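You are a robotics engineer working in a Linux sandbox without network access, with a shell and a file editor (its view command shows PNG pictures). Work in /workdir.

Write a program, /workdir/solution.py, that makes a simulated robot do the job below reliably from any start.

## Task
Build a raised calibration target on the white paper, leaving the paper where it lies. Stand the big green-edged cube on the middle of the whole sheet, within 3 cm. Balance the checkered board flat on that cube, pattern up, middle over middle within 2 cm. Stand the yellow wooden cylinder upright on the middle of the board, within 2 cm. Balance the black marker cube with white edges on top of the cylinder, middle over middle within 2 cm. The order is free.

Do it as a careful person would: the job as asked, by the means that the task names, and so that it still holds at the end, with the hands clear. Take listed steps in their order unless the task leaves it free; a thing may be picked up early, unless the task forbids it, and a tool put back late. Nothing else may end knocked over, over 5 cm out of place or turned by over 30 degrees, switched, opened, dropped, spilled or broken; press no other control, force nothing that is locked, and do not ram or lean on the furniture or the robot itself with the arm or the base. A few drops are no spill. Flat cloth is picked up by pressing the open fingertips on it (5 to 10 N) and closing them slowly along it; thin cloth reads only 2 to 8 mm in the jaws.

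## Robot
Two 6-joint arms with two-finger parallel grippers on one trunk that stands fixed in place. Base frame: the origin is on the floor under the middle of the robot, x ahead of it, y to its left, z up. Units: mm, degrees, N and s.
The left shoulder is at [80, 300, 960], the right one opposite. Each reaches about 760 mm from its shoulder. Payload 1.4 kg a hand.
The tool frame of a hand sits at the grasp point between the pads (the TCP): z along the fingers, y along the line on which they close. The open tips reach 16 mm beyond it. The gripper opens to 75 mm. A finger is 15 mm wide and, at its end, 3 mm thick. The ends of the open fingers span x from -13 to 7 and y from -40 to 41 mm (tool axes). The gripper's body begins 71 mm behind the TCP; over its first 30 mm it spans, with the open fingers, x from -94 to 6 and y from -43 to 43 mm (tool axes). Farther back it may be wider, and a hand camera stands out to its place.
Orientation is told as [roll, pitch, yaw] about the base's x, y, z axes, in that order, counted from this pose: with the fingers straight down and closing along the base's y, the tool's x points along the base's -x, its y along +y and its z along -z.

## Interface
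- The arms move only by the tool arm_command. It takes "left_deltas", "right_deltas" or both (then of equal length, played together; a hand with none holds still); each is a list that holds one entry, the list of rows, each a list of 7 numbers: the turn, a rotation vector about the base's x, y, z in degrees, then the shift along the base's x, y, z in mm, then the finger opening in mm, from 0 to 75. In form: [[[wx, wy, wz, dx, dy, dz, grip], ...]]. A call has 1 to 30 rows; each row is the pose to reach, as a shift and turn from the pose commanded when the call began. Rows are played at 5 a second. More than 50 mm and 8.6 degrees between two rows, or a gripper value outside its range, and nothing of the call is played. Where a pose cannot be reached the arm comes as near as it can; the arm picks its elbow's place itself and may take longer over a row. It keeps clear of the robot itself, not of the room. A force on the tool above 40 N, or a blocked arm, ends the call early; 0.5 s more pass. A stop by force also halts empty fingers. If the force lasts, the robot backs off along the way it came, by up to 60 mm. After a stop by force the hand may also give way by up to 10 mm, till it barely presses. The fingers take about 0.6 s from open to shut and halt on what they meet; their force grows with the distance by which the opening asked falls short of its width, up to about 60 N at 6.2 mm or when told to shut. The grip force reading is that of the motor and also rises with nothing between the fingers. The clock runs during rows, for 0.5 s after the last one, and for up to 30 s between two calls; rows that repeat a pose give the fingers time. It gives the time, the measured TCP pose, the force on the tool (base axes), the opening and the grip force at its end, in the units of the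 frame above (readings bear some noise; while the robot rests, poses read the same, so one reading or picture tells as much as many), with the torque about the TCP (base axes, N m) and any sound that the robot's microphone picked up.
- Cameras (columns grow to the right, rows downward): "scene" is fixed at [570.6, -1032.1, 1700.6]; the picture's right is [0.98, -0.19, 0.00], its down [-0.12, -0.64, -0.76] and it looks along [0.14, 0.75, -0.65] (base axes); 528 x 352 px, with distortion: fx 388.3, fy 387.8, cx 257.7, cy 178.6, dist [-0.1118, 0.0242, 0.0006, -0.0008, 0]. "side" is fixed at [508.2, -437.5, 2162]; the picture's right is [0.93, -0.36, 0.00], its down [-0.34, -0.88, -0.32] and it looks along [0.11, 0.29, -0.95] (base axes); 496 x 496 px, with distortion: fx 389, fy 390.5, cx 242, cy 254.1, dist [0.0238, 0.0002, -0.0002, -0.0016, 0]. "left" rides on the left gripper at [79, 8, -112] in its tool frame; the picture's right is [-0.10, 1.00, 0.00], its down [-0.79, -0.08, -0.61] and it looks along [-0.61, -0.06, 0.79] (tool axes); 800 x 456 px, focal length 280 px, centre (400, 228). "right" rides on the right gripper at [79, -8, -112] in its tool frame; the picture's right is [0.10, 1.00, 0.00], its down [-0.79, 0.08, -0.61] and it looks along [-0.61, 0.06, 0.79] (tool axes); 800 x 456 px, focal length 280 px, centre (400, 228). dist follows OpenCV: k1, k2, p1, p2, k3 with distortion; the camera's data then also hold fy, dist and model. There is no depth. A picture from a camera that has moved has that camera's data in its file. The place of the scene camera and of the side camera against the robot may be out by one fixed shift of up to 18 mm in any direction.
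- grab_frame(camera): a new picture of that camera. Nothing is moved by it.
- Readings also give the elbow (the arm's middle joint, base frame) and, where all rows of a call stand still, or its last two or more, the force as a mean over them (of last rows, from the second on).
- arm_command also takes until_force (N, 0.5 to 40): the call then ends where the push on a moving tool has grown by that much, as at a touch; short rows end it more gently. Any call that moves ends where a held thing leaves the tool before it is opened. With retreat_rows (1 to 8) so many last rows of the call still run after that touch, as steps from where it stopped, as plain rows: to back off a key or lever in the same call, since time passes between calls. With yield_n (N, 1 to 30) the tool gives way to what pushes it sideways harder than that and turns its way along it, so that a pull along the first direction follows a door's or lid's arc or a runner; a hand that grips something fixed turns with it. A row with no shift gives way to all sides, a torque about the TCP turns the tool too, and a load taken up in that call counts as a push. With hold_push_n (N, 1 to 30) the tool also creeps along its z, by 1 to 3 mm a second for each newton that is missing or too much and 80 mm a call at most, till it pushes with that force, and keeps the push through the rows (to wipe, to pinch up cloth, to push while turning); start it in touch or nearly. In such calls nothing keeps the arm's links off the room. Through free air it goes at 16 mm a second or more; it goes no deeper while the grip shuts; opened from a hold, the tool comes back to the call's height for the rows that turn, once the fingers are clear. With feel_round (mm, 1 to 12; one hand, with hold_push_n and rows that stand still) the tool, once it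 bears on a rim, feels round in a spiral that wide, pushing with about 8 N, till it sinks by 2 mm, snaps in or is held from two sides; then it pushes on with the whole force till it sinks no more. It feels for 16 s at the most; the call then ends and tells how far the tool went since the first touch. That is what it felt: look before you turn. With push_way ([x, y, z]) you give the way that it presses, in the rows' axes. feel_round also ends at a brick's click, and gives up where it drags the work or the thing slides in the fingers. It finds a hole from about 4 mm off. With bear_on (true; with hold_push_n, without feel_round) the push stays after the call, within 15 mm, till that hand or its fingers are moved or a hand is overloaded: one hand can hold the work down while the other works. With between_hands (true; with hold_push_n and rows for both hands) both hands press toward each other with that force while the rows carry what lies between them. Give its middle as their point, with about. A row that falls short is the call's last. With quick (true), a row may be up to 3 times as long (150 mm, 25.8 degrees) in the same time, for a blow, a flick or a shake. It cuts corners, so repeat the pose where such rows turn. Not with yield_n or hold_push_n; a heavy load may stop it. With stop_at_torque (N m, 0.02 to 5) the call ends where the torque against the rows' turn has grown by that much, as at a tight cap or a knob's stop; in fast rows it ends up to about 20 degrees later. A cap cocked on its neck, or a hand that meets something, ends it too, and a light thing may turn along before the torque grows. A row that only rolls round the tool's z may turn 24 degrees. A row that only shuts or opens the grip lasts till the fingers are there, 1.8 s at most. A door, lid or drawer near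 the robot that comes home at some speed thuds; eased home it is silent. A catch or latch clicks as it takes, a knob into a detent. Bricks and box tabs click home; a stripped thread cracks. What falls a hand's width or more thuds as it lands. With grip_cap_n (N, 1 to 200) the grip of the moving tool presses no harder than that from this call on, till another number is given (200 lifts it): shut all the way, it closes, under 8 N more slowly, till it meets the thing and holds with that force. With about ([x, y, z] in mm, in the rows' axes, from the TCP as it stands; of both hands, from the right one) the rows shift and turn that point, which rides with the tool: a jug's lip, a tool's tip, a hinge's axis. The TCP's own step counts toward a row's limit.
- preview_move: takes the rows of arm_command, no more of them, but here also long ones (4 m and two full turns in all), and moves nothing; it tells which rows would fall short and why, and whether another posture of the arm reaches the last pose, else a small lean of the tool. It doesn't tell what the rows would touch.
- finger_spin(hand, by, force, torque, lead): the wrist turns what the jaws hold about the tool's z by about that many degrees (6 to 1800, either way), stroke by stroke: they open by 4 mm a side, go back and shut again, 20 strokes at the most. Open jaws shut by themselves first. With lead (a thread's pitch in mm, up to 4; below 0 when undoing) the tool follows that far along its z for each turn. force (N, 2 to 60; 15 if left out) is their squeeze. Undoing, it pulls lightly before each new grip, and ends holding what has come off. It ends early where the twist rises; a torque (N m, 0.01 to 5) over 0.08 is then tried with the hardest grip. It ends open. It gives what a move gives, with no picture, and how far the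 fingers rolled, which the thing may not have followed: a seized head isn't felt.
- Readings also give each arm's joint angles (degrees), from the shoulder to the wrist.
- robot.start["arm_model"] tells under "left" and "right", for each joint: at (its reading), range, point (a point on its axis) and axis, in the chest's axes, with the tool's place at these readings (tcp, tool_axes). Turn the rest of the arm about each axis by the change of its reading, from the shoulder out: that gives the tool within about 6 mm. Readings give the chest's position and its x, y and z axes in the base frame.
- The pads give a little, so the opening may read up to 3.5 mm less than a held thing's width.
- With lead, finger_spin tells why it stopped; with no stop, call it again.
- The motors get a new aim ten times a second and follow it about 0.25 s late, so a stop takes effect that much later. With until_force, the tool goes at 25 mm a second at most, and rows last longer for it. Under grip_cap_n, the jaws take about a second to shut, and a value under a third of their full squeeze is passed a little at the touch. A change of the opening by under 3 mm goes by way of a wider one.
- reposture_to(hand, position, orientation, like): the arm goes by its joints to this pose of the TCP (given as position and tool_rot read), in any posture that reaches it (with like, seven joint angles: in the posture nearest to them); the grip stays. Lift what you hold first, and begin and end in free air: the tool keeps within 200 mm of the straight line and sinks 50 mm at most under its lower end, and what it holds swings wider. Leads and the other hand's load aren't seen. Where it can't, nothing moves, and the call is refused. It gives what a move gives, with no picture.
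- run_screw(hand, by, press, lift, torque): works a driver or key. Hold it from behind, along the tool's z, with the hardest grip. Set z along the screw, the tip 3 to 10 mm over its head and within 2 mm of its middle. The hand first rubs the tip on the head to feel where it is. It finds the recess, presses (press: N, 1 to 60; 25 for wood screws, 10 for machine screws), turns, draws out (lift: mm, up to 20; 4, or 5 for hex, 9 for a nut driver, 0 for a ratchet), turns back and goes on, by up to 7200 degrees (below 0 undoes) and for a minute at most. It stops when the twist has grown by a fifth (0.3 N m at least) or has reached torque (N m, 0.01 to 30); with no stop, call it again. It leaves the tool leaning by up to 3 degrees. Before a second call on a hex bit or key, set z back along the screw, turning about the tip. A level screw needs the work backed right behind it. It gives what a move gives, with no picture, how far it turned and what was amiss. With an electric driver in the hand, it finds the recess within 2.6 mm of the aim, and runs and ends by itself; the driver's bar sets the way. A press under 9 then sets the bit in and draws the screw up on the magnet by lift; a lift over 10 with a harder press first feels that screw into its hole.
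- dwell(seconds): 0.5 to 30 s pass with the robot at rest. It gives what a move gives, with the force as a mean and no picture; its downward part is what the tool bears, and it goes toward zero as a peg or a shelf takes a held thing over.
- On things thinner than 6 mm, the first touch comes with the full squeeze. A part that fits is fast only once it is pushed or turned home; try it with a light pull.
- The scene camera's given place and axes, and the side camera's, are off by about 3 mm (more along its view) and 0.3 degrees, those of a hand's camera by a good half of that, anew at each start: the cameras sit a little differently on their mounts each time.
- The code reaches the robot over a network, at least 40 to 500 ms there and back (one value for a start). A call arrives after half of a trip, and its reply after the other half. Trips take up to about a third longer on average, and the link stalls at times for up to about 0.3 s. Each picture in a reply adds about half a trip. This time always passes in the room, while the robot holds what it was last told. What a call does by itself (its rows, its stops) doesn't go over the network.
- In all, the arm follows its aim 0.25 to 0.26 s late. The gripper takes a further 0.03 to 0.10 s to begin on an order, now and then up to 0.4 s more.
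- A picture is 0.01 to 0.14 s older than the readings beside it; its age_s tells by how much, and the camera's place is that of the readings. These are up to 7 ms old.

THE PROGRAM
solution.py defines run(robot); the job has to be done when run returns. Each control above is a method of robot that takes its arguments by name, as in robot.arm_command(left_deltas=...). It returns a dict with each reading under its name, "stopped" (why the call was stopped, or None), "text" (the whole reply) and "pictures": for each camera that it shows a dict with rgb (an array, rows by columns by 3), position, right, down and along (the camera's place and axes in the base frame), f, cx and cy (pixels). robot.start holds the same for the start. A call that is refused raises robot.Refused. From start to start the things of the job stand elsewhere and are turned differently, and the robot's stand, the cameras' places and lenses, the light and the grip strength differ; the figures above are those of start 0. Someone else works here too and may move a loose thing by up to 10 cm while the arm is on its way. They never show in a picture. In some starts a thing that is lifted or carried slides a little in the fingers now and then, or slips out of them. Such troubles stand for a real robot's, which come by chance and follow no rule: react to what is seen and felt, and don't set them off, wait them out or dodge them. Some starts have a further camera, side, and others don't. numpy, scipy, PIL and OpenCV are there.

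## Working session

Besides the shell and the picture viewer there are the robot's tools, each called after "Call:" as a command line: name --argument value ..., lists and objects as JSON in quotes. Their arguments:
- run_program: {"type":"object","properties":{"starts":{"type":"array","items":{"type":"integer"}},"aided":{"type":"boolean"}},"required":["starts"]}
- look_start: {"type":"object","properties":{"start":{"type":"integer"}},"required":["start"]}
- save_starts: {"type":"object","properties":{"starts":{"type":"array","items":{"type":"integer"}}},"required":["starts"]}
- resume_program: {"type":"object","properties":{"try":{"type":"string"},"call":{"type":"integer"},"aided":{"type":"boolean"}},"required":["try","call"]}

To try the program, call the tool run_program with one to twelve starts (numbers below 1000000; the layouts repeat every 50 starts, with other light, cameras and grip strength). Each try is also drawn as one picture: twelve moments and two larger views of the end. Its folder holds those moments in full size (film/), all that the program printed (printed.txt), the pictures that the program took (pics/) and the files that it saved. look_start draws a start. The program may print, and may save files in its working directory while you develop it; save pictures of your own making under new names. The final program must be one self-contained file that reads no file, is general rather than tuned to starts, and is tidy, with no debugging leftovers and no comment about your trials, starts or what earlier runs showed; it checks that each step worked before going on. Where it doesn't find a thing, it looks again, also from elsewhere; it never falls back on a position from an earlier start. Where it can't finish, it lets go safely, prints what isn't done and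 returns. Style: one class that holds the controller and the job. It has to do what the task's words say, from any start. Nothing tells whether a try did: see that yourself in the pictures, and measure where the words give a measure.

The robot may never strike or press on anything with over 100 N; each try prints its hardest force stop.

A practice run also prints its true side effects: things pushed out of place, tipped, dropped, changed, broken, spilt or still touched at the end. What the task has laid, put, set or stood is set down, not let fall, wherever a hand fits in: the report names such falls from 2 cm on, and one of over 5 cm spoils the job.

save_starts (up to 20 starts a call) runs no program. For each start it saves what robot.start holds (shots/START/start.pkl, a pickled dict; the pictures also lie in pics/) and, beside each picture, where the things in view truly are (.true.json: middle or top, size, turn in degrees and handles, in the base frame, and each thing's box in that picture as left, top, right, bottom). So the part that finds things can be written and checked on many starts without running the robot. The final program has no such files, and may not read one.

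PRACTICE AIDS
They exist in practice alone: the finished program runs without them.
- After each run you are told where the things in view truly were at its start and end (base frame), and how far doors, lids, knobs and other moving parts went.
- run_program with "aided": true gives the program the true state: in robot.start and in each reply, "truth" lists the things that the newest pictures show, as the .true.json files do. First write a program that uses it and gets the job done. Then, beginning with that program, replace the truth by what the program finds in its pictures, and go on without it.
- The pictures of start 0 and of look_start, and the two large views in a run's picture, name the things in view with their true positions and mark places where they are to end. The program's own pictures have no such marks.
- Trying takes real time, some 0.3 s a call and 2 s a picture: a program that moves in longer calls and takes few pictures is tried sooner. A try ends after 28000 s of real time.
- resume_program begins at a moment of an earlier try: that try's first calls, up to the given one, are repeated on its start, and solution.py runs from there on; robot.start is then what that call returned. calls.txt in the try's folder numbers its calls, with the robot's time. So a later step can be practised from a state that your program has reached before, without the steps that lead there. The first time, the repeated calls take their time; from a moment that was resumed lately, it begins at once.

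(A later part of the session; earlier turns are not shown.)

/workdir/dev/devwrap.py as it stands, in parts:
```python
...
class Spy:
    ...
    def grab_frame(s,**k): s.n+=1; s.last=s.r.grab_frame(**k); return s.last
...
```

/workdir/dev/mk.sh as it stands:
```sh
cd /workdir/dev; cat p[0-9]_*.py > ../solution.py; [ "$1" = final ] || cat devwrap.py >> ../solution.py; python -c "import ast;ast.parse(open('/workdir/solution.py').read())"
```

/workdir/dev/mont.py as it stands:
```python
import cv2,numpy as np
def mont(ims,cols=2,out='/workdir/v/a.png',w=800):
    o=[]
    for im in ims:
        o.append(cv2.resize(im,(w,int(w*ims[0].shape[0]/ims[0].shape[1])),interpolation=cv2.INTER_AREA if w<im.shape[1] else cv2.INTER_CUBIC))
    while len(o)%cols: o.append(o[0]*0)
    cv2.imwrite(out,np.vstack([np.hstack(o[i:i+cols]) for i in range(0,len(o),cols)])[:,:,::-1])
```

View /workdir/v/ends042.png

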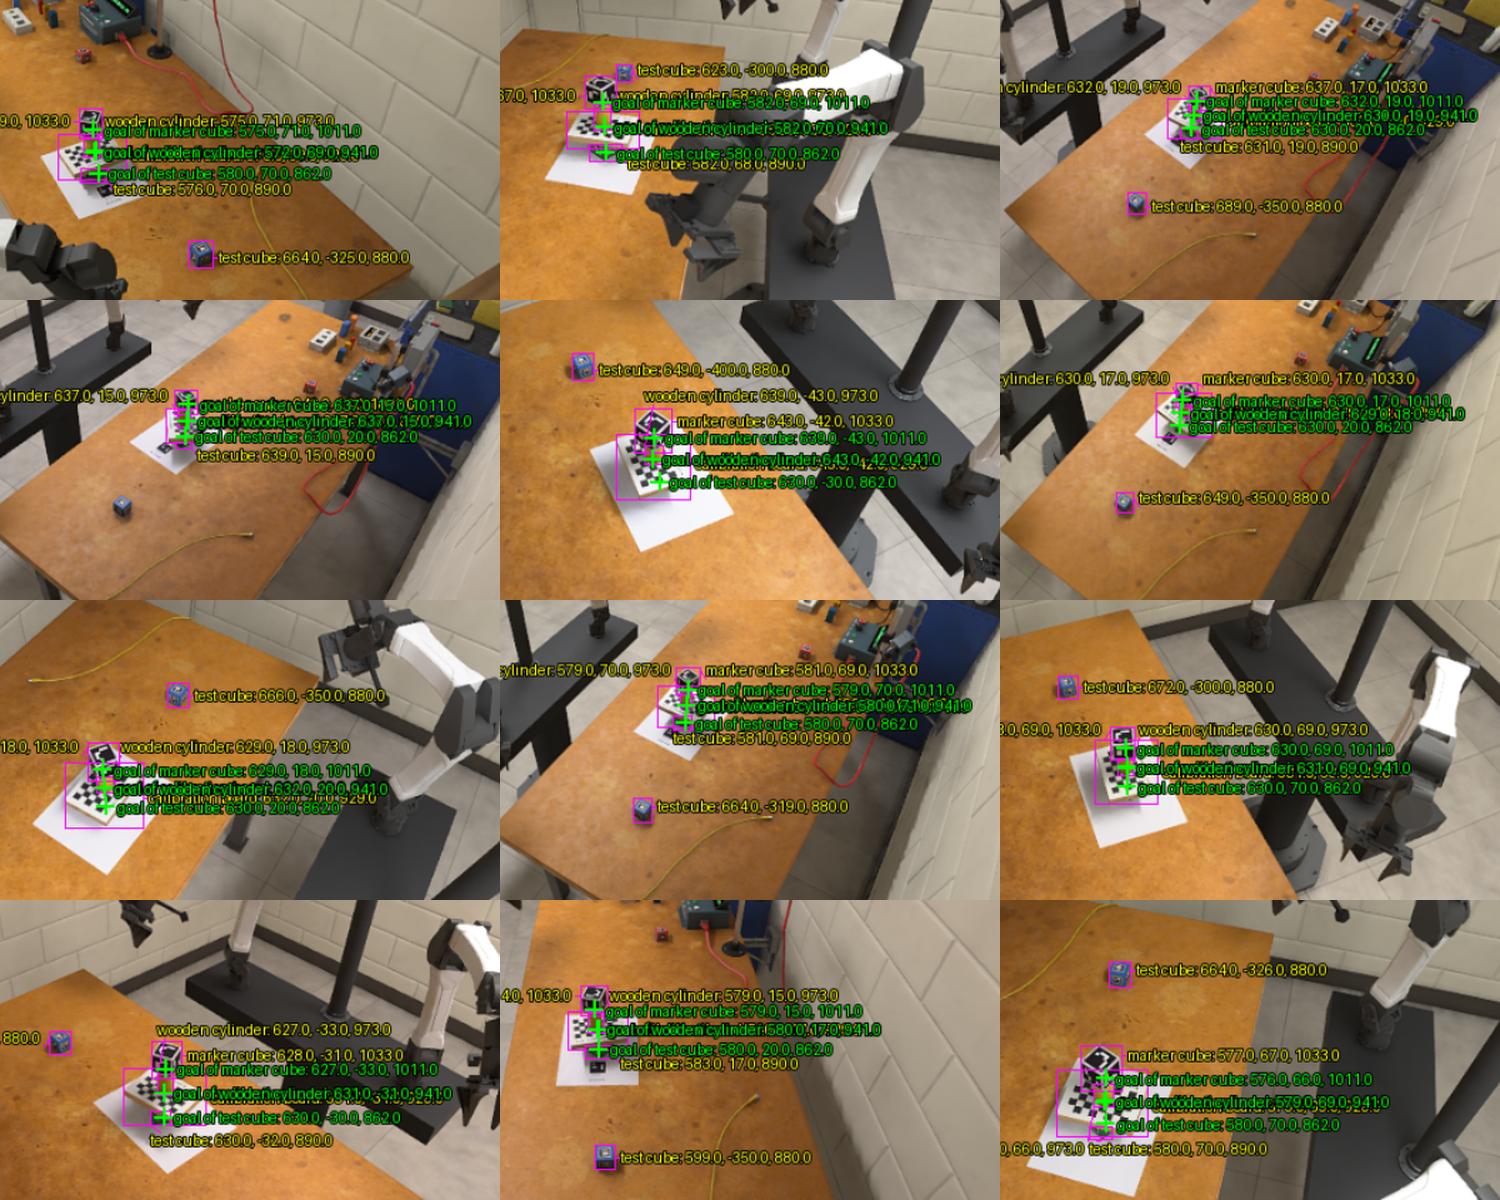

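```bash
cd /workdir/dev; cat > c17.py <<'E'
exec(open('load.py').read())
for r in sorted(glob.glob('/workdir/runs/0[1-4][0-9]_*')):
    n=os.path.basename(r)
    if n[:3] not in('014','019','020','026','027','030','041'): continue
    P=[];E=[]
    for f in sorted(glob.glob(r+'/look*.pkl')):
        d=pickle.load(open(f,'rb')); T=d['truth']
        if T and 'paper' in T: P.append(T['paper']['centre'][:2])
    if P:
        P=np.array(P); m=np.linalg.norm(P-P[0],axis=1)
        if m.max()>4: print(n,len(P),'moved',m.max(),P[0],P[-1],'first at',np.argmax(m>4))
E
timeout 550 python c17.py
```

```text
014_start17 37 moved 4.47213595499958 [630. -80.] [634. -78.] first at 13
020_start6 51 moved 5.830951894845301 [630. -30.] [635. -32.] first at 14
026_start162 40 moved 5.0990195135927845 [630.  20.] [635.  21.] first at 13
027_start101 77 moved 25.80697580112788 [630. -30.] [616.  -9.] first at 40
027_start103 57 moved 47.43416490252569 [630.  20.] [647. -13.] first at 12
027_start127 29 moved 4.123105625617661 [630.  70.] [634.  71.] first at 28
027_start128 76 moved 23.600847442411894 [630.  20.] [616.   1.] first at 34
030_start205 42 moved 5.0990195135927845 [580. -30.] [581. -35.] first at 14
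030_start210 53 moved 8.246211251235321 [580. -30.] [588. -31.] first at 18
030_start219 53 moved 6.082762530298219 [730. -80.] [730. -85.] first at 19
```

Call:
run_program --starts '[42,43,44,45,46,47,48,49,507,519,510,527]' --aided false

```text
start 42: the program ran to its end; ended at 350 s after 153 calls; force stops 0; side effects: none; picture: runs/043_start42/film.png
truly, at the start (base frame, mm): test cube middle [434.0, 239.0, 890.0], turned 103.0 degrees; workbench top top [764.0, -30.0, 860.0], turned -90.0 degrees; calibration board middle [541.0, -351.0, 869.0], turned -90.0 degrees; wooden cylinder middle [596.0, -211.0, 895.0], turned -142.0 degrees; marker cube middle [441.0, -16.0, 885.0], turned -70.0 degrees; test cube middle [685.0, -350.0, 880.0], turned -90.0 degrees; paper sheet middle [630.0, 20.0, 860.0], its own corners [[527.0, 163.0, 860.0], [517.0, -116.0, 861.0], [733.0, -123.0, 860.0], [743.0, 156.0, 861.0]], 100% lying open
truly, at the end (base frame, mm): test cube middle [633.0, 17.0, 890.0], turned 139.0 degrees; workbench top top [764.0, -30.0, 860.0], turned -90.0 degrees; calibration board middle [634.0, 17.0, 929.0], turned -88.0 degrees; wooden cylinder middle [633.0, 17.0, 973.0], turned 179.0 degrees; marker cube middle [640.0, 15.0, 1033.0], turned -122.0 degrees; test cube middle [685.0, -350.0, 880.0], turned -90.0 degrees
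Done: the green cube is 1 mm from the middle of the paper.
Done: the checkered board is 1 mm from the middle of the green cube.
Done: the cylinder is 1 mm from the middle of the checkered board.
Done: the marker cube is 5 mm from the middle of the cylinder.

start 43: the program ran to its end; ended at 309 s after 127 calls; force stops 0; side effects: none; picture: runs/043_start43/film.png
truly, at the start (base frame, mm): test cube middle [479.0, 321.0, 890.0], turned -24.0 degrees; workbench top top [764.0, 70.0, 860.0], turned -90.0 degrees; calibration board middle [444.0, -256.0, 869.0], turned -90.0 degrees; wooden cylinder middle [529.0, -71.0, 895.0], turned -136.0 degrees; marker cube middle [434.0, 176.0, 885.0], turned -121.0 degrees; test cube middle [670.0, -250.0, 880.0], turned -90.0 degrees; paper sheet middle [630.0, 120.0, 860.0], its own corners [[527.0, 263.0, 860.0], [517.0, -16.0, 861.0], [733.0, -23.0, 860.0], [743.0, 256.0, 861.0]], 100% lying open
truly, at the end (base frame, mm): test cube middle [631.0, 119.0, 890.0], turned -25.0 degrees; workbench top top [764.0, 70.0, 860.0], turned -90.0 degrees; calibration board middle [631.0, 120.0, 929.0], turned -97.0 degrees; wooden cylinder middle [633.0, 121.0, 973.0], turned -160.0 degrees; marker cube middle [636.0, 118.0, 1033.0], turned -122.0 degrees
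Done: the green cube is 1 mm from the middle of the paper.
Done: the checkered board is 1 mm from the middle of the green cube.
Done: the cylinder is 4 mm from the middle of the checkered board.
Done: the marker cube is 3 mm from the middle of the cylinder.

start 44: the program ran to its end; ended at 372 s after 174 calls; force stops 0; side effects: none; picture: runs/043_start44/film.png
truly, at the start (base frame, mm): test cube middle [488.0, 314.0, 890.0], turned -75.0 degrees; workbench top top [764.0, -30.0, 860.0], turned -90.0 degrees; calibration board middle [541.0, -294.0, 869.0], turned -90.0 degrees; wooden cylinder middle [652.0, -291.0, 895.0], turned 54.0 degrees; marker cube middle [478.0, 54.0, 885.0], turned 17.0 degrees; test cube middle [683.0, -350.0, 880.0], turned -90.0 degrees; paper sheet middle [630.0, 20.0, 860.0], its own corners [[527.0, 163.0, 860.0], [517.0, -116.0, 861.0], [733.0, -123.0, 860.0], [743.0, 156.0, 861.0]], 100% lying open
truly, at the end (base frame, mm): test cube middle [631.0, 17.0, 890.0], turned -138.0 degrees; workbench top top [764.0, -30.0, 860.0], turned -90.0 degrees; calibration board middle [634.0, 18.0, 929.0], turned -96.0 degrees; wooden cylinder middle [632.0, 19.0, 973.0], turned 124.0 degrees; marker cube middle [634.0, 19.0, 1033.0], turned -24.0 degrees
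Done: the green cube is 3 mm from the middle of the paper.
Done: the checkered board is 2 mm from the middle of the green cube.
Done: the cylinder is 0 mm from the middle of the checkered board.
Done: the marker cube is 0 mm from the middle of the cylinder.

start 45: the program ran to its end; ended at 347 s after 153 calls; force stops 0; side effects: none; picture: runs/043_start45/film.png
truly, at the start (base frame, mm): test cube middle [451.0, 399.0, 890.0], turned 56.0 degrees; workbench top top [764.0, 20.0, 860.0], turned -90.0 degrees; calibration board middle [551.0, -205.0, 869.0], turned -90.0 degrees; wooden cylinder middle [744.0, -105.0, 895.0], turned 46.0 degrees; marker cube middle [450.0, 92.0, 885.0], turned -92.0 degrees; test cube middle [669.0, -300.0, 880.0], turned -90.0 degrees; paper sheet middle [630.0, 70.0, 860.0], its own corners [[527.0, 213.0, 860.0], [517.0, -66.0, 861.0], [733.0, -73.0, 860.0], [743.0, 206.0, 861.0]], 100% lying open
truly, at the end (base frame, mm): test cube middle [629.0, 68.0, 890.0], turned -28.0 degrees; workbench top top [764.0, 20.0, 860.0], turned -90.0 degrees; calibration board middle [629.0, 70.0, 929.0], turned 24.0 degrees; wooden cylinder middle [629.0, 69.0, 973.0], turned 70.0 degrees; marker cube middle [631.0, 67.0, 1033.0], turned -115.0 degrees; test cube middle [669.0, -300.0, 880.0], turned -90.0 degrees
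Done: the green cube is 6 mm from the middle of the paper.
Done: the checkered board is 2 mm from the middle of the green cube.
Done: the cylinder is 2 mm from the middle of the checkered board.
Done: the marker cube is 2 mm from the middle of the cylinder.

start 46: the program ran to its end; ended at 363 s after 161 calls; force stops 0; side effects: none; picture: runs/043_start46/film.png
truly, at the start (base frame, mm): test cube middle [421.0, 354.0, 890.0], turned 151.0 degrees; workbench top top [764.0, 20.0, 860.0], turned -90.0 degrees; calibration board middle [521.0, -260.0, 869.0], turned -90.0 degrees; wooden cylinder middle [649.0, -209.0, 895.0], turned -166.0 degrees; marker cube middle [428.0, 265.0, 885.0], turned -51.0 degrees; test cube middle [654.0, -300.0, 880.0], turned -90.0 degrees; paper sheet middle [630.0, 70.0, 860.0], its own corners [[527.0, 213.0, 860.0], [517.0, -66.0, 861.0], [733.0, -73.0, 860.0], [743.0, 206.0, 861.0]], 100% lying open
truly, at the end (base frame, mm): test cube middle [627.0, 68.0, 890.0], turned 156.0 degrees; workbench top top [764.0, 20.0, 860.0], turned -90.0 degrees; calibration board middle [625.0, 69.0, 929.0], turned 1.0 degrees; wooden cylinder middle [625.0, 67.0, 973.0], turned 157.0 degrees; marker cube middle [629.0, 65.0, 1033.0], turned -98.0 degrees; test cube middle [654.0, -300.0, 880.0], turned -90.0 degrees
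Done: the green cube is 3 mm from the middle of the paper.
Done: the checkered board is 2 mm from the middle of the green cube.
Done: the cylinder is 2 mm from the middle of the checkered board.
Done: the marker cube is 3 mm from the middle of the cylinder.

start 47: the program ran to its end; ended at 301 s after 144 calls; force stops 0; side effects: none; picture: runs/043_start47/film.png
truly, at the start (base frame, mm): test cube middle [496.0, 304.0, 890.0], turned -64.0 degrees; workbench top top [714.0, -30.0, 860.0], turned -90.0 degrees; calibration board middle [415.0, -299.0, 869.0], turned -90.0 degrees; wooden cylinder middle [469.0, -164.0, 895.0], turned 147.0 degrees; marker cube middle [394.0, 62.0, 885.0], turned -85.0 degrees; test cube middle [633.0, -350.0, 880.0], turned -90.0 degrees; paper sheet middle [580.0, 20.0, 860.0], its own corners [[477.0, 163.0, 860.0], [467.0, -116.0, 861.0], [683.0, -123.0, 860.0], [693.0, 156.0, 861.0]], 100% lying open
truly, at the end (base frame, mm): test cube middle [583.0, 18.0, 890.0], turned -131.0 degrees; workbench top top [714.0, -30.0, 860.0], turned -90.0 degrees; calibration board middle [583.0, 18.0, 929.0], turned -8.0 degrees; wooden cylinder middle [582.0, 18.0, 973.0], turned 117.0 degrees; marker cube middle [583.0, 17.0, 1033.0], turned -107.0 degrees; test cube middle [633.0, -350.0, 880.0], turned -90.0 degrees
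Done: the green cube is 1 mm from the middle of the paper.
Done: the checkered board is 1 mm from the middle of the green cube.
Done: the cylinder is 1 mm from the middle of the checkered board.
Done: the marker cube is 1 mm from the middle of the cylinder.

start 48: the program ran to its end; ended at 257 s after 127 calls; force stops 0; side effects: none; picture: runs/043_start48/film.png
truly, at the start (base frame, mm): test cube middle [510.0, 218.0, 890.0], turned 146.0 degrees; workbench top top [714.0, -30.0, 860.0], turned -90.0 degrees; calibration board middle [384.0, -222.0, 869.0], turned -90.0 degrees; wooden cylinder middle [482.0, -148.0, 895.0], turned -155.0 degrees; marker cube middle [403.0, 167.0, 885.0], turned -115.0 degrees; test cube middle [633.0, -350.0, 880.0], turned -90.0 degrees; paper sheet middle [580.0, 20.0, 860.0], its own corners [[477.0, 163.0, 860.0], [467.0, -116.0, 861.0], [683.0, -123.0, 860.0], [693.0, 156.0, 861.0]], 100% lying open
truly, at the end (base frame, mm): test cube middle [584.0, 16.0, 890.0], turned 148.0 degrees; workbench top top [714.0, -30.0, 860.0], turned -90.0 degrees; calibration board middle [583.0, 16.0, 929.0], turned 0.0 degrees; wooden cylinder middle [581.0, 16.0, 973.0], turned -171.0 degrees; marker cube middle [583.0, 13.0, 1033.0], turned -138.0 degrees; test cube middle [633.0, -350.0, 880.0], turned -90.0 degrees
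Done: the green cube is 3 mm from the middle of the paper.
Done: the checkered board is 0 mm from the middle of the green cube.
Done: the cylinder is 1 mm from the middle of the checkered board.
Done: the marker cube is 2 mm from the middle of the cylinder.

start 49: the program ran to its end; ended at 272 s after 126 calls; force stops 0; side effects: none; picture: runs/043_start49/film.png
truly, at the start (base frame, mm): test cube middle [464.0, 65.0, 890.0], turned 6.0 degrees; workbench top top [764.0, -80.0, 860.0], turned -90.0 degrees; calibration board middle [419.0, -237.0, 869.0], turned -90.0 degrees; wooden cylinder middle [615.0, -219.0, 895.0], turned -90.0 degrees; marker cube middle [414.0, -18.0, 885.0], turned -146.0 degrees; paper sheet middle [630.0, -30.0, 860.0], its own corners [[527.0, 113.0, 860.0], [517.0, -166.0, 861.0], [733.0, -173.0, 860.0], [743.0, 106.0, 861.0]], 100% lying open; test cube middle [714.0, -425.0, 880.0], turned -90.0 degrees
truly, at the end (base frame, mm): test cube middle [632.0, -29.0, 890.0], turned 24.0 degrees; workbench top top [764.0, -80.0, 860.0], turned -90.0 degrees; calibration board middle [632.0, -30.0, 929.0], turned -112.0 degrees; wooden cylinder middle [632.0, -29.0, 973.0], turned -129.0 degrees; marker cube middle [635.0, -28.0, 1033.0], turned -156.0 degrees; test cube middle [714.0, -425.0, 880.0], turned -90.0 degrees
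Done: the green cube is 2 mm from the middle of the paper.
Done: the checkered board is 2 mm from the middle of the green cube.
Done: the cylinder is 4 mm from the middle of the checkered board.
Done: the marker cube is 3 mm from the middle of the cylinder.

start 507: the program ran to its end; ended at 411 s after 189 calls; force stops 0; side effects: none; picture: runs/043_start507/film.png
truly, at the start (base frame, mm): test cube middle [558.0, 283.0, 890.0], turned -120.0 degrees; workbench top top [864.0, 70.0, 860.0], turned -90.0 degrees; calibration board middle [583.0, -249.0, 869.0], turned -90.0 degrees; wooden cylinder middle [737.0, -51.0, 895.0], turned -26.0 degrees; marker cube middle [566.0, 170.0, 885.0], turned -40.0 degrees; paper sheet middle [730.0, 120.0, 860.0], its own corners [[627.0, 263.0, 860.0], [617.0, -16.0, 861.0], [833.0, -23.0, 860.0], [843.0, 256.0, 861.0]], 100% lying open; test cube middle [775.0, -250.0, 880.0], turned -90.0 degrees
truly, at the end (base frame, mm): test cube middle [720.0, 122.0, 890.0], turned -90.0 degrees; workbench top top [864.0, 70.0, 860.0], turned -90.0 degrees; calibration board middle [721.0, 123.0, 929.0], turned -56.0 degrees; wooden cylinder middle [721.0, 123.0, 973.0], turned -56.0 degrees; marker cube middle [724.0, 122.0, 1033.0], turned -122.0 degrees
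Done: the green cube is 10 mm from the middle of the paper.
Done: the checkered board is 2 mm from the middle of the green cube.
Done: the cylinder is 1 mm from the middle of the checkered board.
Done: the marker cube is 1 mm from the middle of the cylinder.

start 519: the program ran to its end; ended at 585 s after 232 calls; force stops 0; side effects: yellow roller tipped; picture: runs/043_start519/film.png
truly, at the start (base frame, mm): test cube middle [530.0, 237.0, 890.0], turned -105.0 degrees; workbench top top [864.0, -130.0, 860.0], turned -90.0 degrees; calibration board middle [556.0, -188.0, 869.0], turned -90.0 degrees; wooden cylinder middle [751.0, -283.0, 895.0], turned 127.0 degrees; marker cube middle [505.0, 42.0, 885.0], turned 110.0 degrees; paper sheet middle [730.0, -80.0, 860.0], its own corners [[627.0, 63.0, 860.0], [617.0, -216.0, 861.0], [833.0, -223.0, 860.0], [843.0, 56.0, 861.0]], 100% lying open; test cube middle [784.0, -450.0, 880.0], turned -90.0 degrees
truly, at the end (base frame, mm): test cube middle [716.0, -85.0, 890.0], turned -97.0 degrees; workbench top top [864.0, -130.0, 860.0], turned -90.0 degrees; calibration board middle [717.0, -86.0, 929.0], turned -110.0 degrees; wooden cylinder middle [717.0, -87.0, 973.0], turned -73.0 degrees; marker cube middle [719.0, -87.0, 1033.0], turned 98.0 degrees
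Done: the green cube is 15 mm from the middle of the paper.
Done: the checkered board is 1 mm from the middle of the green cube.
Done: the cylinder is 1 mm from the middle of the checkered board.
Done: the marker cube is 1 mm from the middle of the cylinder.

start 510: the program ran to its end; ended at 288 s after 139 calls; force stops 0; side effects: none; picture: runs/043_start510/film.png
truly, at the start (base frame, mm): test cube middle [429.0, 300.0, 890.0], turned 55.0 degrees; workbench top top [714.0, -80.0, 860.0], turned -90.0 degrees; calibration board middle [499.0, -292.0, 869.0], turned -90.0 degrees; wooden cylinder middle [739.0, -200.0, 895.0], turned 17.0 degrees; marker cube middle [405.0, -62.0, 885.0], turned 69.0 degrees; test cube middle [637.0, -400.0, 880.0], turned -90.0 degrees; paper sheet middle [580.0, -30.0, 860.0], its own corners [[477.0, 113.0, 860.0], [467.0, -166.0, 861.0], [683.0, -173.0, 860.0], [693.0, 106.0, 861.0]], 100% lying open
truly, at the end (base frame, mm): test cube middle [593.0, -30.0, 890.0], turned -44.0 degrees; workbench top top [714.0, -80.0, 860.0], turned -90.0 degrees; calibration board middle [582.0, -31.0, 929.0], turned -83.0 degrees; wooden cylinder middle [581.0, -29.0, 973.0], turned 82.0 degrees; marker cube middle [584.0, -30.0, 1033.0], turned 121.0 degrees; test cube middle [637.0, -400.0, 880.0], turned -90.0 degrees
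Done: the green cube is 7 mm from the middle of the paper.
Done: the checkered board is 6 mm from the middle of the green cube.
Done: the cylinder is 2 mm from the middle of the checkered board.
Done: the marker cube is 2 mm from the middle of the cylinder.

start 527: the program ran to its end; ended at 346 s after 163 calls; force stops 0; side effects: none; picture: runs/043_start527/film.png
truly, at the start (base frame, mm): test cube middle [549.0, 258.0, 890.0], turned -64.0 degrees; workbench top top [764.0, 20.0, 860.0], turned -90.0 degrees; calibration board middle [511.0, -257.0, 869.0], turned -90.0 degrees; wooden cylinder middle [608.0, -123.0, 895.0], turned 56.0 degrees; marker cube middle [454.0, 145.0, 885.0], turned 147.0 degrees; test cube middle [680.0, -300.0, 880.0], turned -90.0 degrees; paper sheet middle [630.0, 70.0, 860.0], its own corners [[527.0, 213.0, 860.0], [517.0, -66.0, 861.0], [733.0, -73.0, 860.0], [743.0, 206.0, 861.0]], 100% lying open
truly, at the end (base frame, mm): test cube middle [620.0, 78.0, 890.0], turned -134.0 degrees; workbench top top [764.0, 20.0, 860.0], turned -90.0 degrees; calibration board middle [621.0, 78.0, 929.0], turned -25.0 degrees; wooden cylinder middle [619.0, 78.0, 973.0], turned 88.0 degrees; marker cube middle [621.0, 77.0, 1033.0], turned 156.0 degrees; test cube middle [680.0, -300.0, 880.0], turned -90.0 degrees
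Setback: the left hand stopped in row 10 (left hand): the held thing left the tool; the commanded pose is now the measured one.
Done: the green cube is 11 mm from the middle of the paper.
Done: the checkered board is 1 mm from the middle of the green cube.
Done: the cylinder is 0 mm from the middle of the checkered board.
Done: the marker cube is 0 mm from the middle of the cylinder.
```

View /workdir/runs/043_start519/film.png

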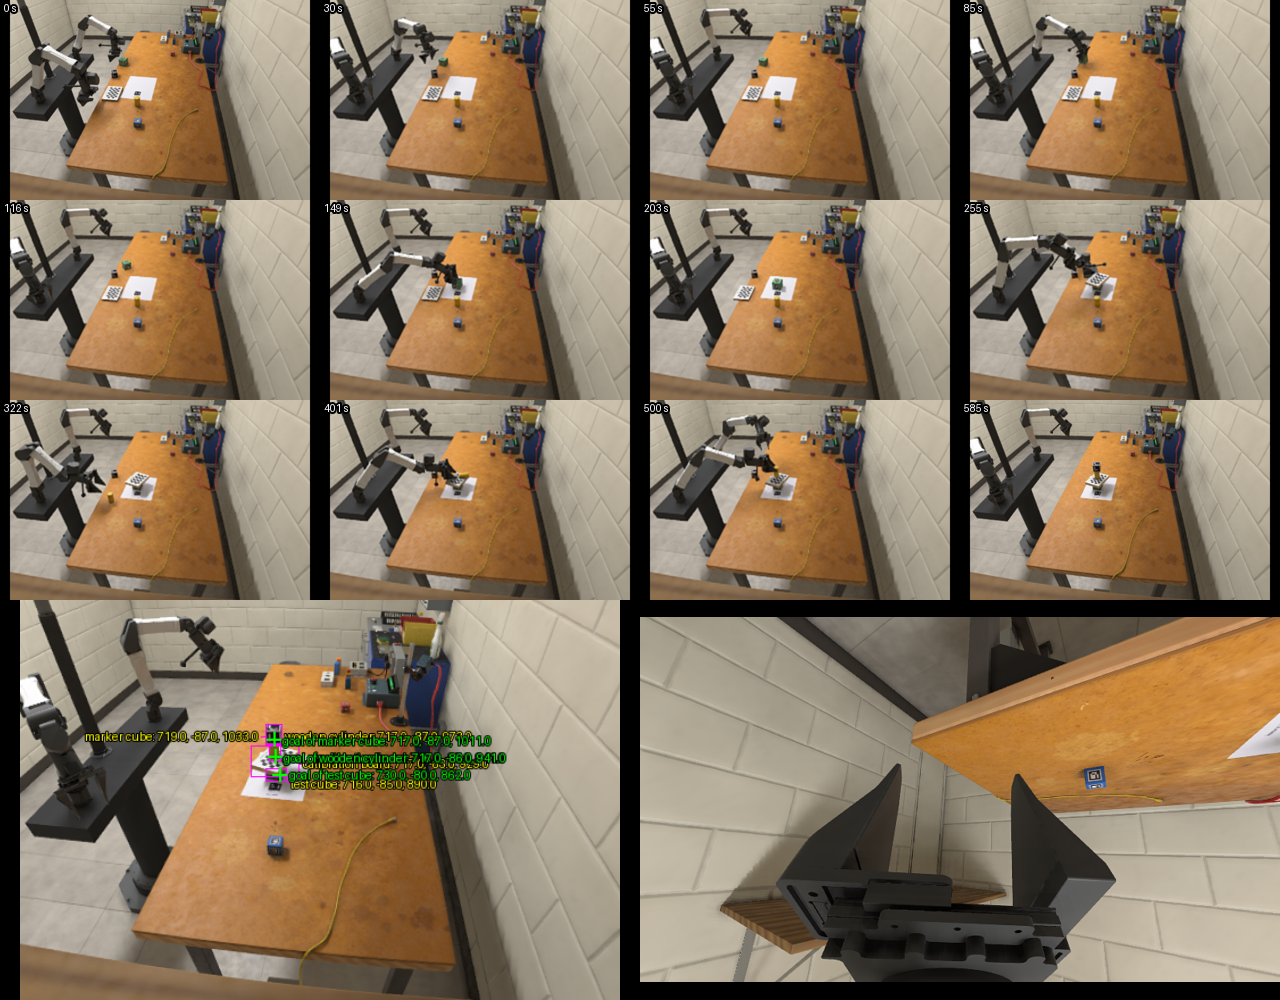

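```bash
cd /workdir; cp solution.py dev/final_043.py; cd runs/043_start519; ls pics | grep png | tr '\n' ' '; cut -c1-110 calls.txt | sed -n 125,290p
```

```text
000_left.png 000_right.png 000_scene.png 000_side.png 008_left.png 011_left.png 013_left.png 016_left.png 020_right.png 023_right.png 025_right.png 028_right.png 032_right.png 037_left.png 040_left.png 043_left.png 048_left.png 052_left.png 060_left.png 066_right.png 068_right.png 072_right.png 077_right.png 082_right.png 090_right.png 093_right.png 096_right.png 098_right.png 102_right.png 106_right.png 112_left.png 115_left.png 117_left.png 122_left.png 124_right.png 128_left.png 130_right.png 136_left.png 138_right.png 144_right.png 148_right.png 151_right.png 155_right.png 157_right.png 163_right.png 167_right.png 169_right.png 171_right.png 176_right.png 178_left.png 180_right.png 185_right.png 190_right.png 193_right.png 197_right.png 201_right.png 204_right.png 209_right.png 212_right.png 214_left.png 220_right.png 222_right.png 227_right.png 229_right.png 231_right.png 236_right.png 239_left.png 241_right.png 243_right.png 246_right.png 252_right.png 256_right.png 258_right.png 260_right.png 265_right.png 267_right.png 272_right.png 274_right.png 125 305.4 s arm_command
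126 305.8 s grab_frame
127 309.3 s arm_command
128 311.2 s arm_command
129 313.7 s arm_command
130 316.8 s arm_command
131 317.2 s grab_frame
132 319.4 s arm_command
133 322.1 s arm_command
134 322.5 s grab_frame
135 326.6 s arm_command
136 327.0 s grab_frame
137 330.4 s arm_command
138 330.8 s grab_frame
139 334.0 s arm_command
140 336.7 s arm_command
141 341.4 s arm_command
142 341.7 s grab_frame
143 349.9 s arm_command
144 350.3 s grab_frame
145 353.6 s arm_command
146 354.0 s grab_frame
147 359.8 s arm_command
148 362.1 s arm_command
149 364.3 s arm_command
150 364.7 s grab_frame
151 371.4 s arm_command
152 373.3 s arm_command
153 375.6 s arm_command
154 378.7 s arm_command
155 379.1 s grab_frame
156 383.0 s arm_command
157 383.4 s grab_frame
158 390.2 s arm_command
159 391.3 s arm_command
160 394.5 s arm_command
161 394.9 s grab_frame
162 398.4 s arm_command
163 400.8 s arm_command
164 401.2 s grab_frame
165 405.0 s arm_command
166 407.1 s arm_command
167 407.5 s grab_frame
168 410.6 s arm_command
169 413.5 s arm_command
170 417.7 s arm_command
171 421.8 s arm_command
172 422.2 s grab_frame
173 427.7 s arm_command
174 428.1 s grab_frame
175 436.8 s arm_command
176 437.2 s grab_frame
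177 440.4 s arm_command
178 442.3 s arm_command
179 445.2 s arm_command
180 449.9 s arm_command
181 450.3 s grab_frame
182 456.9 s arm_command
183 457.4 s grab_frame
184 463.7 s arm_command
185 464.8 s arm_command
186 470.2 s arm_command
187 470.7 s grab_frame
188 474.5 s arm_command
189 474.8 s grab_frame
190 478.5 s arm_command
191 478.9 s grab_frame
192 482.2 s arm_command
193 485.0 s arm_command
194 489.6 s arm_command
195 493.9 s arm_command
196 494.2 s grab_frame
197 499.9 s arm_command
198 500.3 s grab_frame
199 503.3 s arm_command
200 503.7 s grab_frame
201 509.6 s arm_command
202 510.1 s grab_frame
203 513.1 s arm_command
204 515.4 s arm_command
205 515.8 s grab_frame
206 522.8 s arm_command
207 524.7 s arm_command
208 527.2 s arm_command
209 530.5 s arm_command
210 531.0 s grab_frame
211 536.6 s arm_command
212 537.8 s arm_command
213 541.3 s arm_command
214 541.7 s grab_frame
215 545.1 s arm_command
216 545.5 s grab_frame
217 549.0 s arm_command
218 549.3 s grab_frame
219 552.1 s arm_command
220 555.0 s arm_command
221 559.8 s arm_command
222 560.2 s grab_frame
223 563.2 s arm_command
224 563.6 s grab_frame
225 566.8 s arm_command
226 568.8 s arm_command
227 571.3 s arm_command
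228 574.6 s arm_command
229 575.0 s grab_frame
230 578.9 s arm_command
231 579.3 s grab_frame
232 584.5 s arm_command
```

```bash
cd /workdir/runs/043_start519; python - <<'E'
from PIL import Image, ImageDraw
n=['163_right','167_right','169_right','171_right','176_right','178_left','180_right','185_right','190_right','193_right','197_right','201_right']
W=Image.new('RGB',(1800,1368))
for i,f in enumerate(n):
    im=Image.open(f'pics/{f}.png').convert('RGB').resize((600,342)); ImageDraw.Draw(im).text((5,5),f,fill='red'); W.paste(im,(i%3*600,i//3*342))
W.save('/workdir/v/s519.png')
E
```

```text
(no output)
```

View /workdir/v/s519.png

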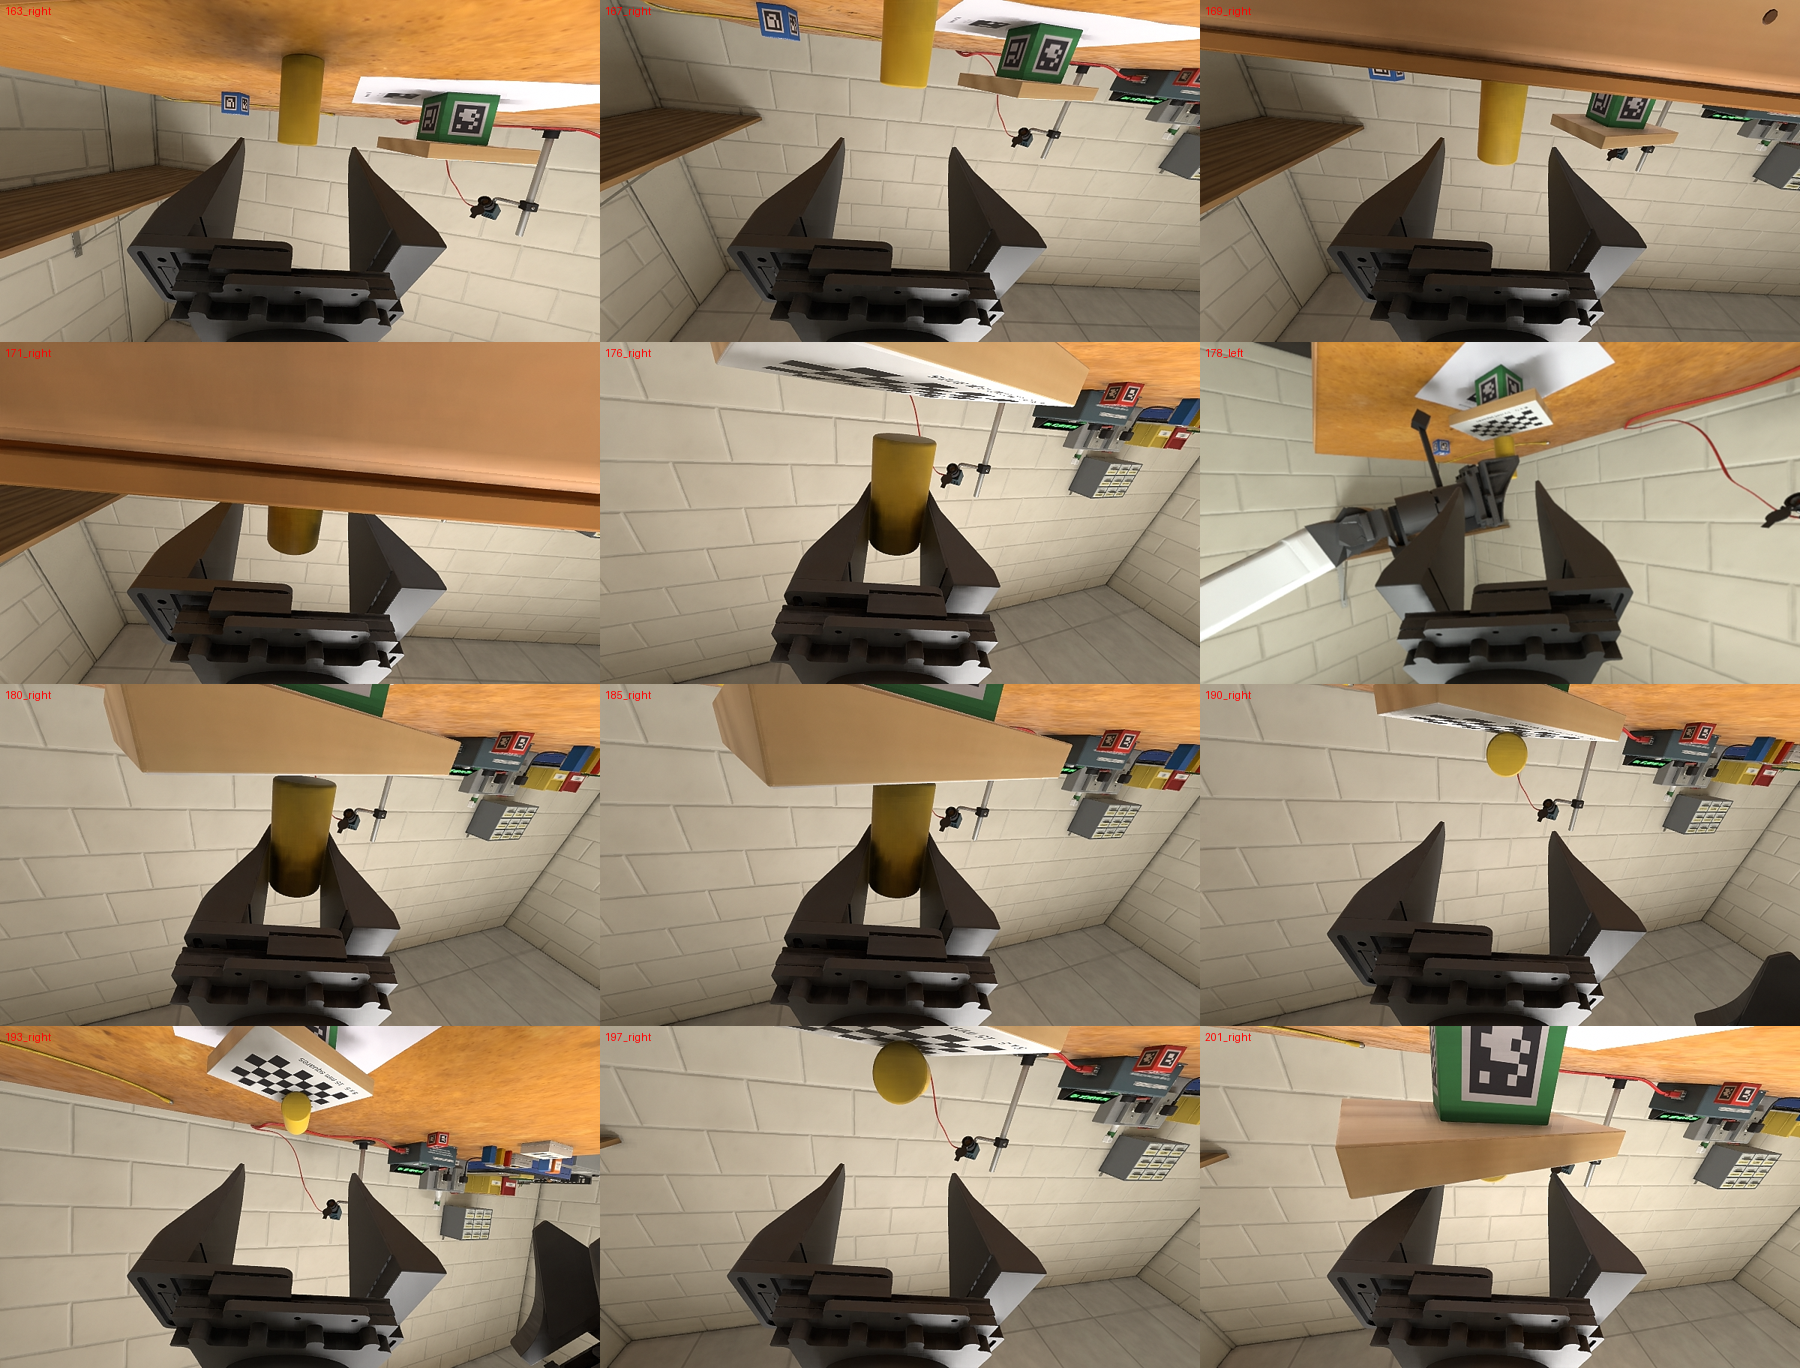

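```bash
cd /workdir; cat > solution.py <<'E'
def run(robot):
    r = robot.grab_frame(camera="right")
    print({k: v for k, v in r.items() if k.startswith('right') and k != 'right_elbow'})
    r2 = robot.grab_frame(camera="scene")
    for t in (r.get('truth') or []) + (r2.get('truth') or []):
        if t['name'] in ('wooden cylinder', 'calibration board'):
            print({k: v for k, v in t.items() if k not in ('box',)})
    s = robot.start
    print({k: v for k, v in s.items() if k.startswith('right') and k != 'right_elbow'})
E
```

```text
(no output)
```

Call:
resume_program --try "043_start519" --call 149 --aided true

```text
start 519: the program ran to its end; ended at 366 s after 2 calls; force stops 0; side effects: yellow roller is still touched; picture: runs/044_start519/film.png
truly, at the start (base frame, mm): test cube middle [530.0, 237.0, 890.0], turned -105.0 degrees; workbench top top [864.0, -130.0, 860.0], turned -90.0 degrees; calibration board middle [556.0, -188.0, 869.0], turned -90.0 degrees; wooden cylinder middle [751.0, -283.0, 895.0], turned 127.0 degrees; marker cube middle [505.0, 42.0, 885.0], turned 110.0 degrees; paper sheet middle [730.0, -80.0, 860.0], its own corners [[627.0, 63.0, 860.0], [617.0, -216.0, 861.0], [833.0, -223.0, 860.0], [843.0, 56.0, 861.0]], 100% lying open; test cube middle [784.0, -450.0, 880.0], turned -90.0 degrees
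truly, at the end (base frame, mm): test cube middle [715.0, -87.0, 890.0], turned -98.0 degrees; workbench top top [864.0, -130.0, 860.0], turned -90.0 degrees; calibration board middle [717.0, -86.0, 929.0], turned -112.0 degrees; wooden cylinder middle [713.0, -84.0, 981.0], turned 129.0 degrees; marker cube middle [505.0, 42.0, 885.0], turned 110.0 degrees; paper sheet middle [730.0, -80.0, 860.0], its own corners [[627.0, 63.0, 860.0], [617.0, -216.0, 861.0], [833.0, -223.0, 860.0], [843.0, 56.0, 861.0]], 100% lying open; test cube middle [784.0, -450.0, 880.0], turned -90.0 degrees
{}
{'name': 'calibration board', 'centre': [717.0, -86.0, 929.0], 'size': [150.0, 110.0, 18.0], 'yaw': -112.0, 'tilt': 0, 'foot_top_z': [920.0, 938.0]}
{'name': 'wooden cylinder', 'centre': [713.0, -84.0, 981.0], 'size': [36.0, 36.0, 70.0], 'yaw': 129.0, 'tilt': 5, 'foot_top_z': [944.0, 1018.0]}
{'name': 'calibration board', 'centre': [717.0, -86.0, 929.0], 'size': [150.0, 110.0, 18.0], 'yaw': -112.0, 'tilt': 0, 'foot_top_z': [920.0, 938.0]}
{'name': 'wooden cylinder', 'centre': [713.0, -84.0, 981.0], 'size': [36.0, 36.0, 70.0], 'yaw': 129.0, 'tilt': 5, 'foot_top_z': [944.0, 1018.0]}
{'right_position': [719.3, -81.2, 982.7], 'right_tool_rot': [9.8, -78.7, 4.3], 'right_ft_force': [2.3, 0.0, -1.8], 'right_mean force': [2.62, 0.73, -2.24], 'right_ft_torque': [-0.01, -0.03, 0.02], 'right_gripper_width': 34.5, 'right_grip_force': 52.1, 'right_joint angles': [19.4, 50.0, 0.0, 66.9, -15.7, 95.0, 2.9], "right joints allow a turn about the tool's z of": [110.0, -120.0]}
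```

Call:
resume_program --try "043_start519" --call 152 --aided true

```text
start 519: the program ran to its end; ended at 375 s after 2 calls; force stops 0; side effects: yellow roller is still touched; picture: runs/045_start519/film.png
truly, at the start (base frame, mm): test cube middle [530.0, 237.0, 890.0], turned -105.0 degrees; workbench top top [864.0, -130.0, 860.0], turned -90.0 degrees; calibration board middle [556.0, -188.0, 869.0], turned -90.0 degrees; wooden cylinder middle [751.0, -283.0, 895.0], turned 127.0 degrees; marker cube middle [505.0, 42.0, 885.0], turned 110.0 degrees; paper sheet middle [730.0, -80.0, 860.0], its own corners [[627.0, 63.0, 860.0], [617.0, -216.0, 861.0], [833.0, -223.0, 860.0], [843.0, 56.0, 861.0]], 100% lying open; test cube middle [784.0, -450.0, 880.0], turned -90.0 degrees
truly, at the end (base frame, mm): test cube middle [715.0, -87.0, 890.0], turned -98.0 degrees; workbench top top [864.0, -130.0, 860.0], turned -90.0 degrees; calibration board middle [717.0, -86.0, 929.0], turned -112.0 degrees; wooden cylinder middle [713.0, -84.0, 991.0], turned 129.0 degrees; marker cube middle [505.0, 42.0, 885.0], turned 110.0 degrees; paper sheet middle [730.0, -80.0, 860.0], its own corners [[627.0, 63.0, 860.0], [617.0, -216.0, 861.0], [833.0, -223.0, 860.0], [843.0, 56.0, 861.0]], 100% lying open; test cube middle [784.0, -450.0, 880.0], turned -90.0 degrees
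{}
{'name': 'calibration board', 'centre': [717.0, -86.0, 929.0], 'size': [150.0, 110.0, 18.0], 'yaw': -112.0, 'tilt': 0, 'foot_top_z': [920.0, 938.0]}
{'name': 'wooden cylinder', 'centre': [713.0, -84.0, 992.0], 'size': [36.0, 36.0, 70.0], 'yaw': 129.0, 'tilt': 4, 'foot_top_z': [955.0, 1028.0]}
{'name': 'calibration board', 'centre': [717.0, -86.0, 929.0], 'size': [150.0, 110.0, 18.0], 'yaw': -112.0, 'tilt': 0, 'foot_top_z': [920.0, 938.0]}
{'name': 'wooden cylinder', 'centre': [713.0, -84.0, 991.0], 'size': [36.0, 36.0, 70.0], 'yaw': 129.0, 'tilt': 4, 'foot_top_z': [955.0, 1028.0]}
{'right_position': [719.5, -82.9, 992.6], 'right_tool_rot': [9.8, -78.0, 4.1], 'right_ft_force': [1.7, 0.6, -1.0], 'right_ft_torque': [0.02, -0.05, 0.02], 'right_gripper_width': 34.5, 'right_grip_force': 51.4, 'right_joint angles': [19.2, 49.5, 0.0, 65.0, -12.6, 94.9, 3.1], "right joints allow a turn about the tool's z of": [110.0, -120.0]}
```

Call:
resume_program --try "043_start519" --call 153 --aided true

```text
start 519: the program ran to its end; ended at 377 s after 2 calls; force stops 0; side effects: yellow roller tipped; picture: runs/046_start519/film.png
truly, at the start (base frame, mm): test cube middle [530.0, 237.0, 890.0], turned -105.0 degrees; workbench top top [864.0, -130.0, 860.0], turned -90.0 degrees; calibration board middle [556.0, -188.0, 869.0], turned -90.0 degrees; wooden cylinder middle [751.0, -283.0, 895.0], turned 127.0 degrees; marker cube middle [505.0, 42.0, 885.0], turned 110.0 degrees; paper sheet middle [730.0, -80.0, 860.0], its own corners [[627.0, 63.0, 860.0], [617.0, -216.0, 861.0], [833.0, -223.0, 860.0], [843.0, 56.0, 861.0]], 100% lying open; test cube middle [784.0, -450.0, 880.0], turned -90.0 degrees
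truly, at the end (base frame, mm): test cube middle [716.0, -85.0, 890.0], turned -97.0 degrees; workbench top top [864.0, -130.0, 860.0], turned -90.0 degrees; calibration board middle [717.0, -87.0, 929.0], turned -110.0 degrees; wooden cylinder middle [760.0, -65.0, 956.0], turned 110.0 degrees; marker cube middle [505.0, 42.0, 885.0], turned 110.0 degrees; paper sheet middle [730.0, -80.0, 860.0], its own corners [[627.0, 63.0, 860.0], [618.0, -216.0, 861.0], [833.0, -223.0, 860.0], [842.0, 56.0, 861.0]], 100% lying open; test cube middle [784.0, -450.0, 880.0], turned -90.0 degrees
{}
{'name': 'calibration board', 'centre': [717.0, -87.0, 929.0], 'size': [150.0, 110.0, 18.0], 'yaw': -110.0, 'tilt': 0, 'foot_top_z': [920.0, 939.0]}
{'name': 'wooden cylinder', 'centre': [760.0, -65.0, 956.0], 'size': [36.0, 36.0, 70.0], 'yaw': 110.0, 'tilt': 90, 'foot_top_z': [935.0, 977.0]}
{'name': 'calibration board', 'centre': [717.0, -87.0, 929.0], 'size': [150.0, 110.0, 18.0], 'yaw': -110.0, 'tilt': 0, 'foot_top_z': [920.0, 939.0]}
{'name': 'wooden cylinder', 'centre': [760.0, -65.0, 956.0], 'size': [36.0, 36.0, 70.0], 'yaw': 110.0, 'tilt': 90, 'foot_top_z': [935.0, 977.0]}
{'right_position': [719.3, -82.9, 992.3], 'right_tool_rot': [9.8, -77.9, 4.2], 'right_ft_force': [-1.9, -1.2, -0.2], 'right_mean force': [-1.94, -0.61, -0.47], 'right_ft_torque': [0.0, 0.05, 0.0], 'right_gripper_width': 74.8, 'right_grip_force': 0.0, 'right_joint angles': [19.2, 49.5, 0.0, 64.9, -12.5, 94.9, 3.1], "right joints allow a turn about the tool's z of": [110.0, -120.0]}
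```

```bash
cd /workdir/dev; sh mk.sh
```

```text
(no output)
```

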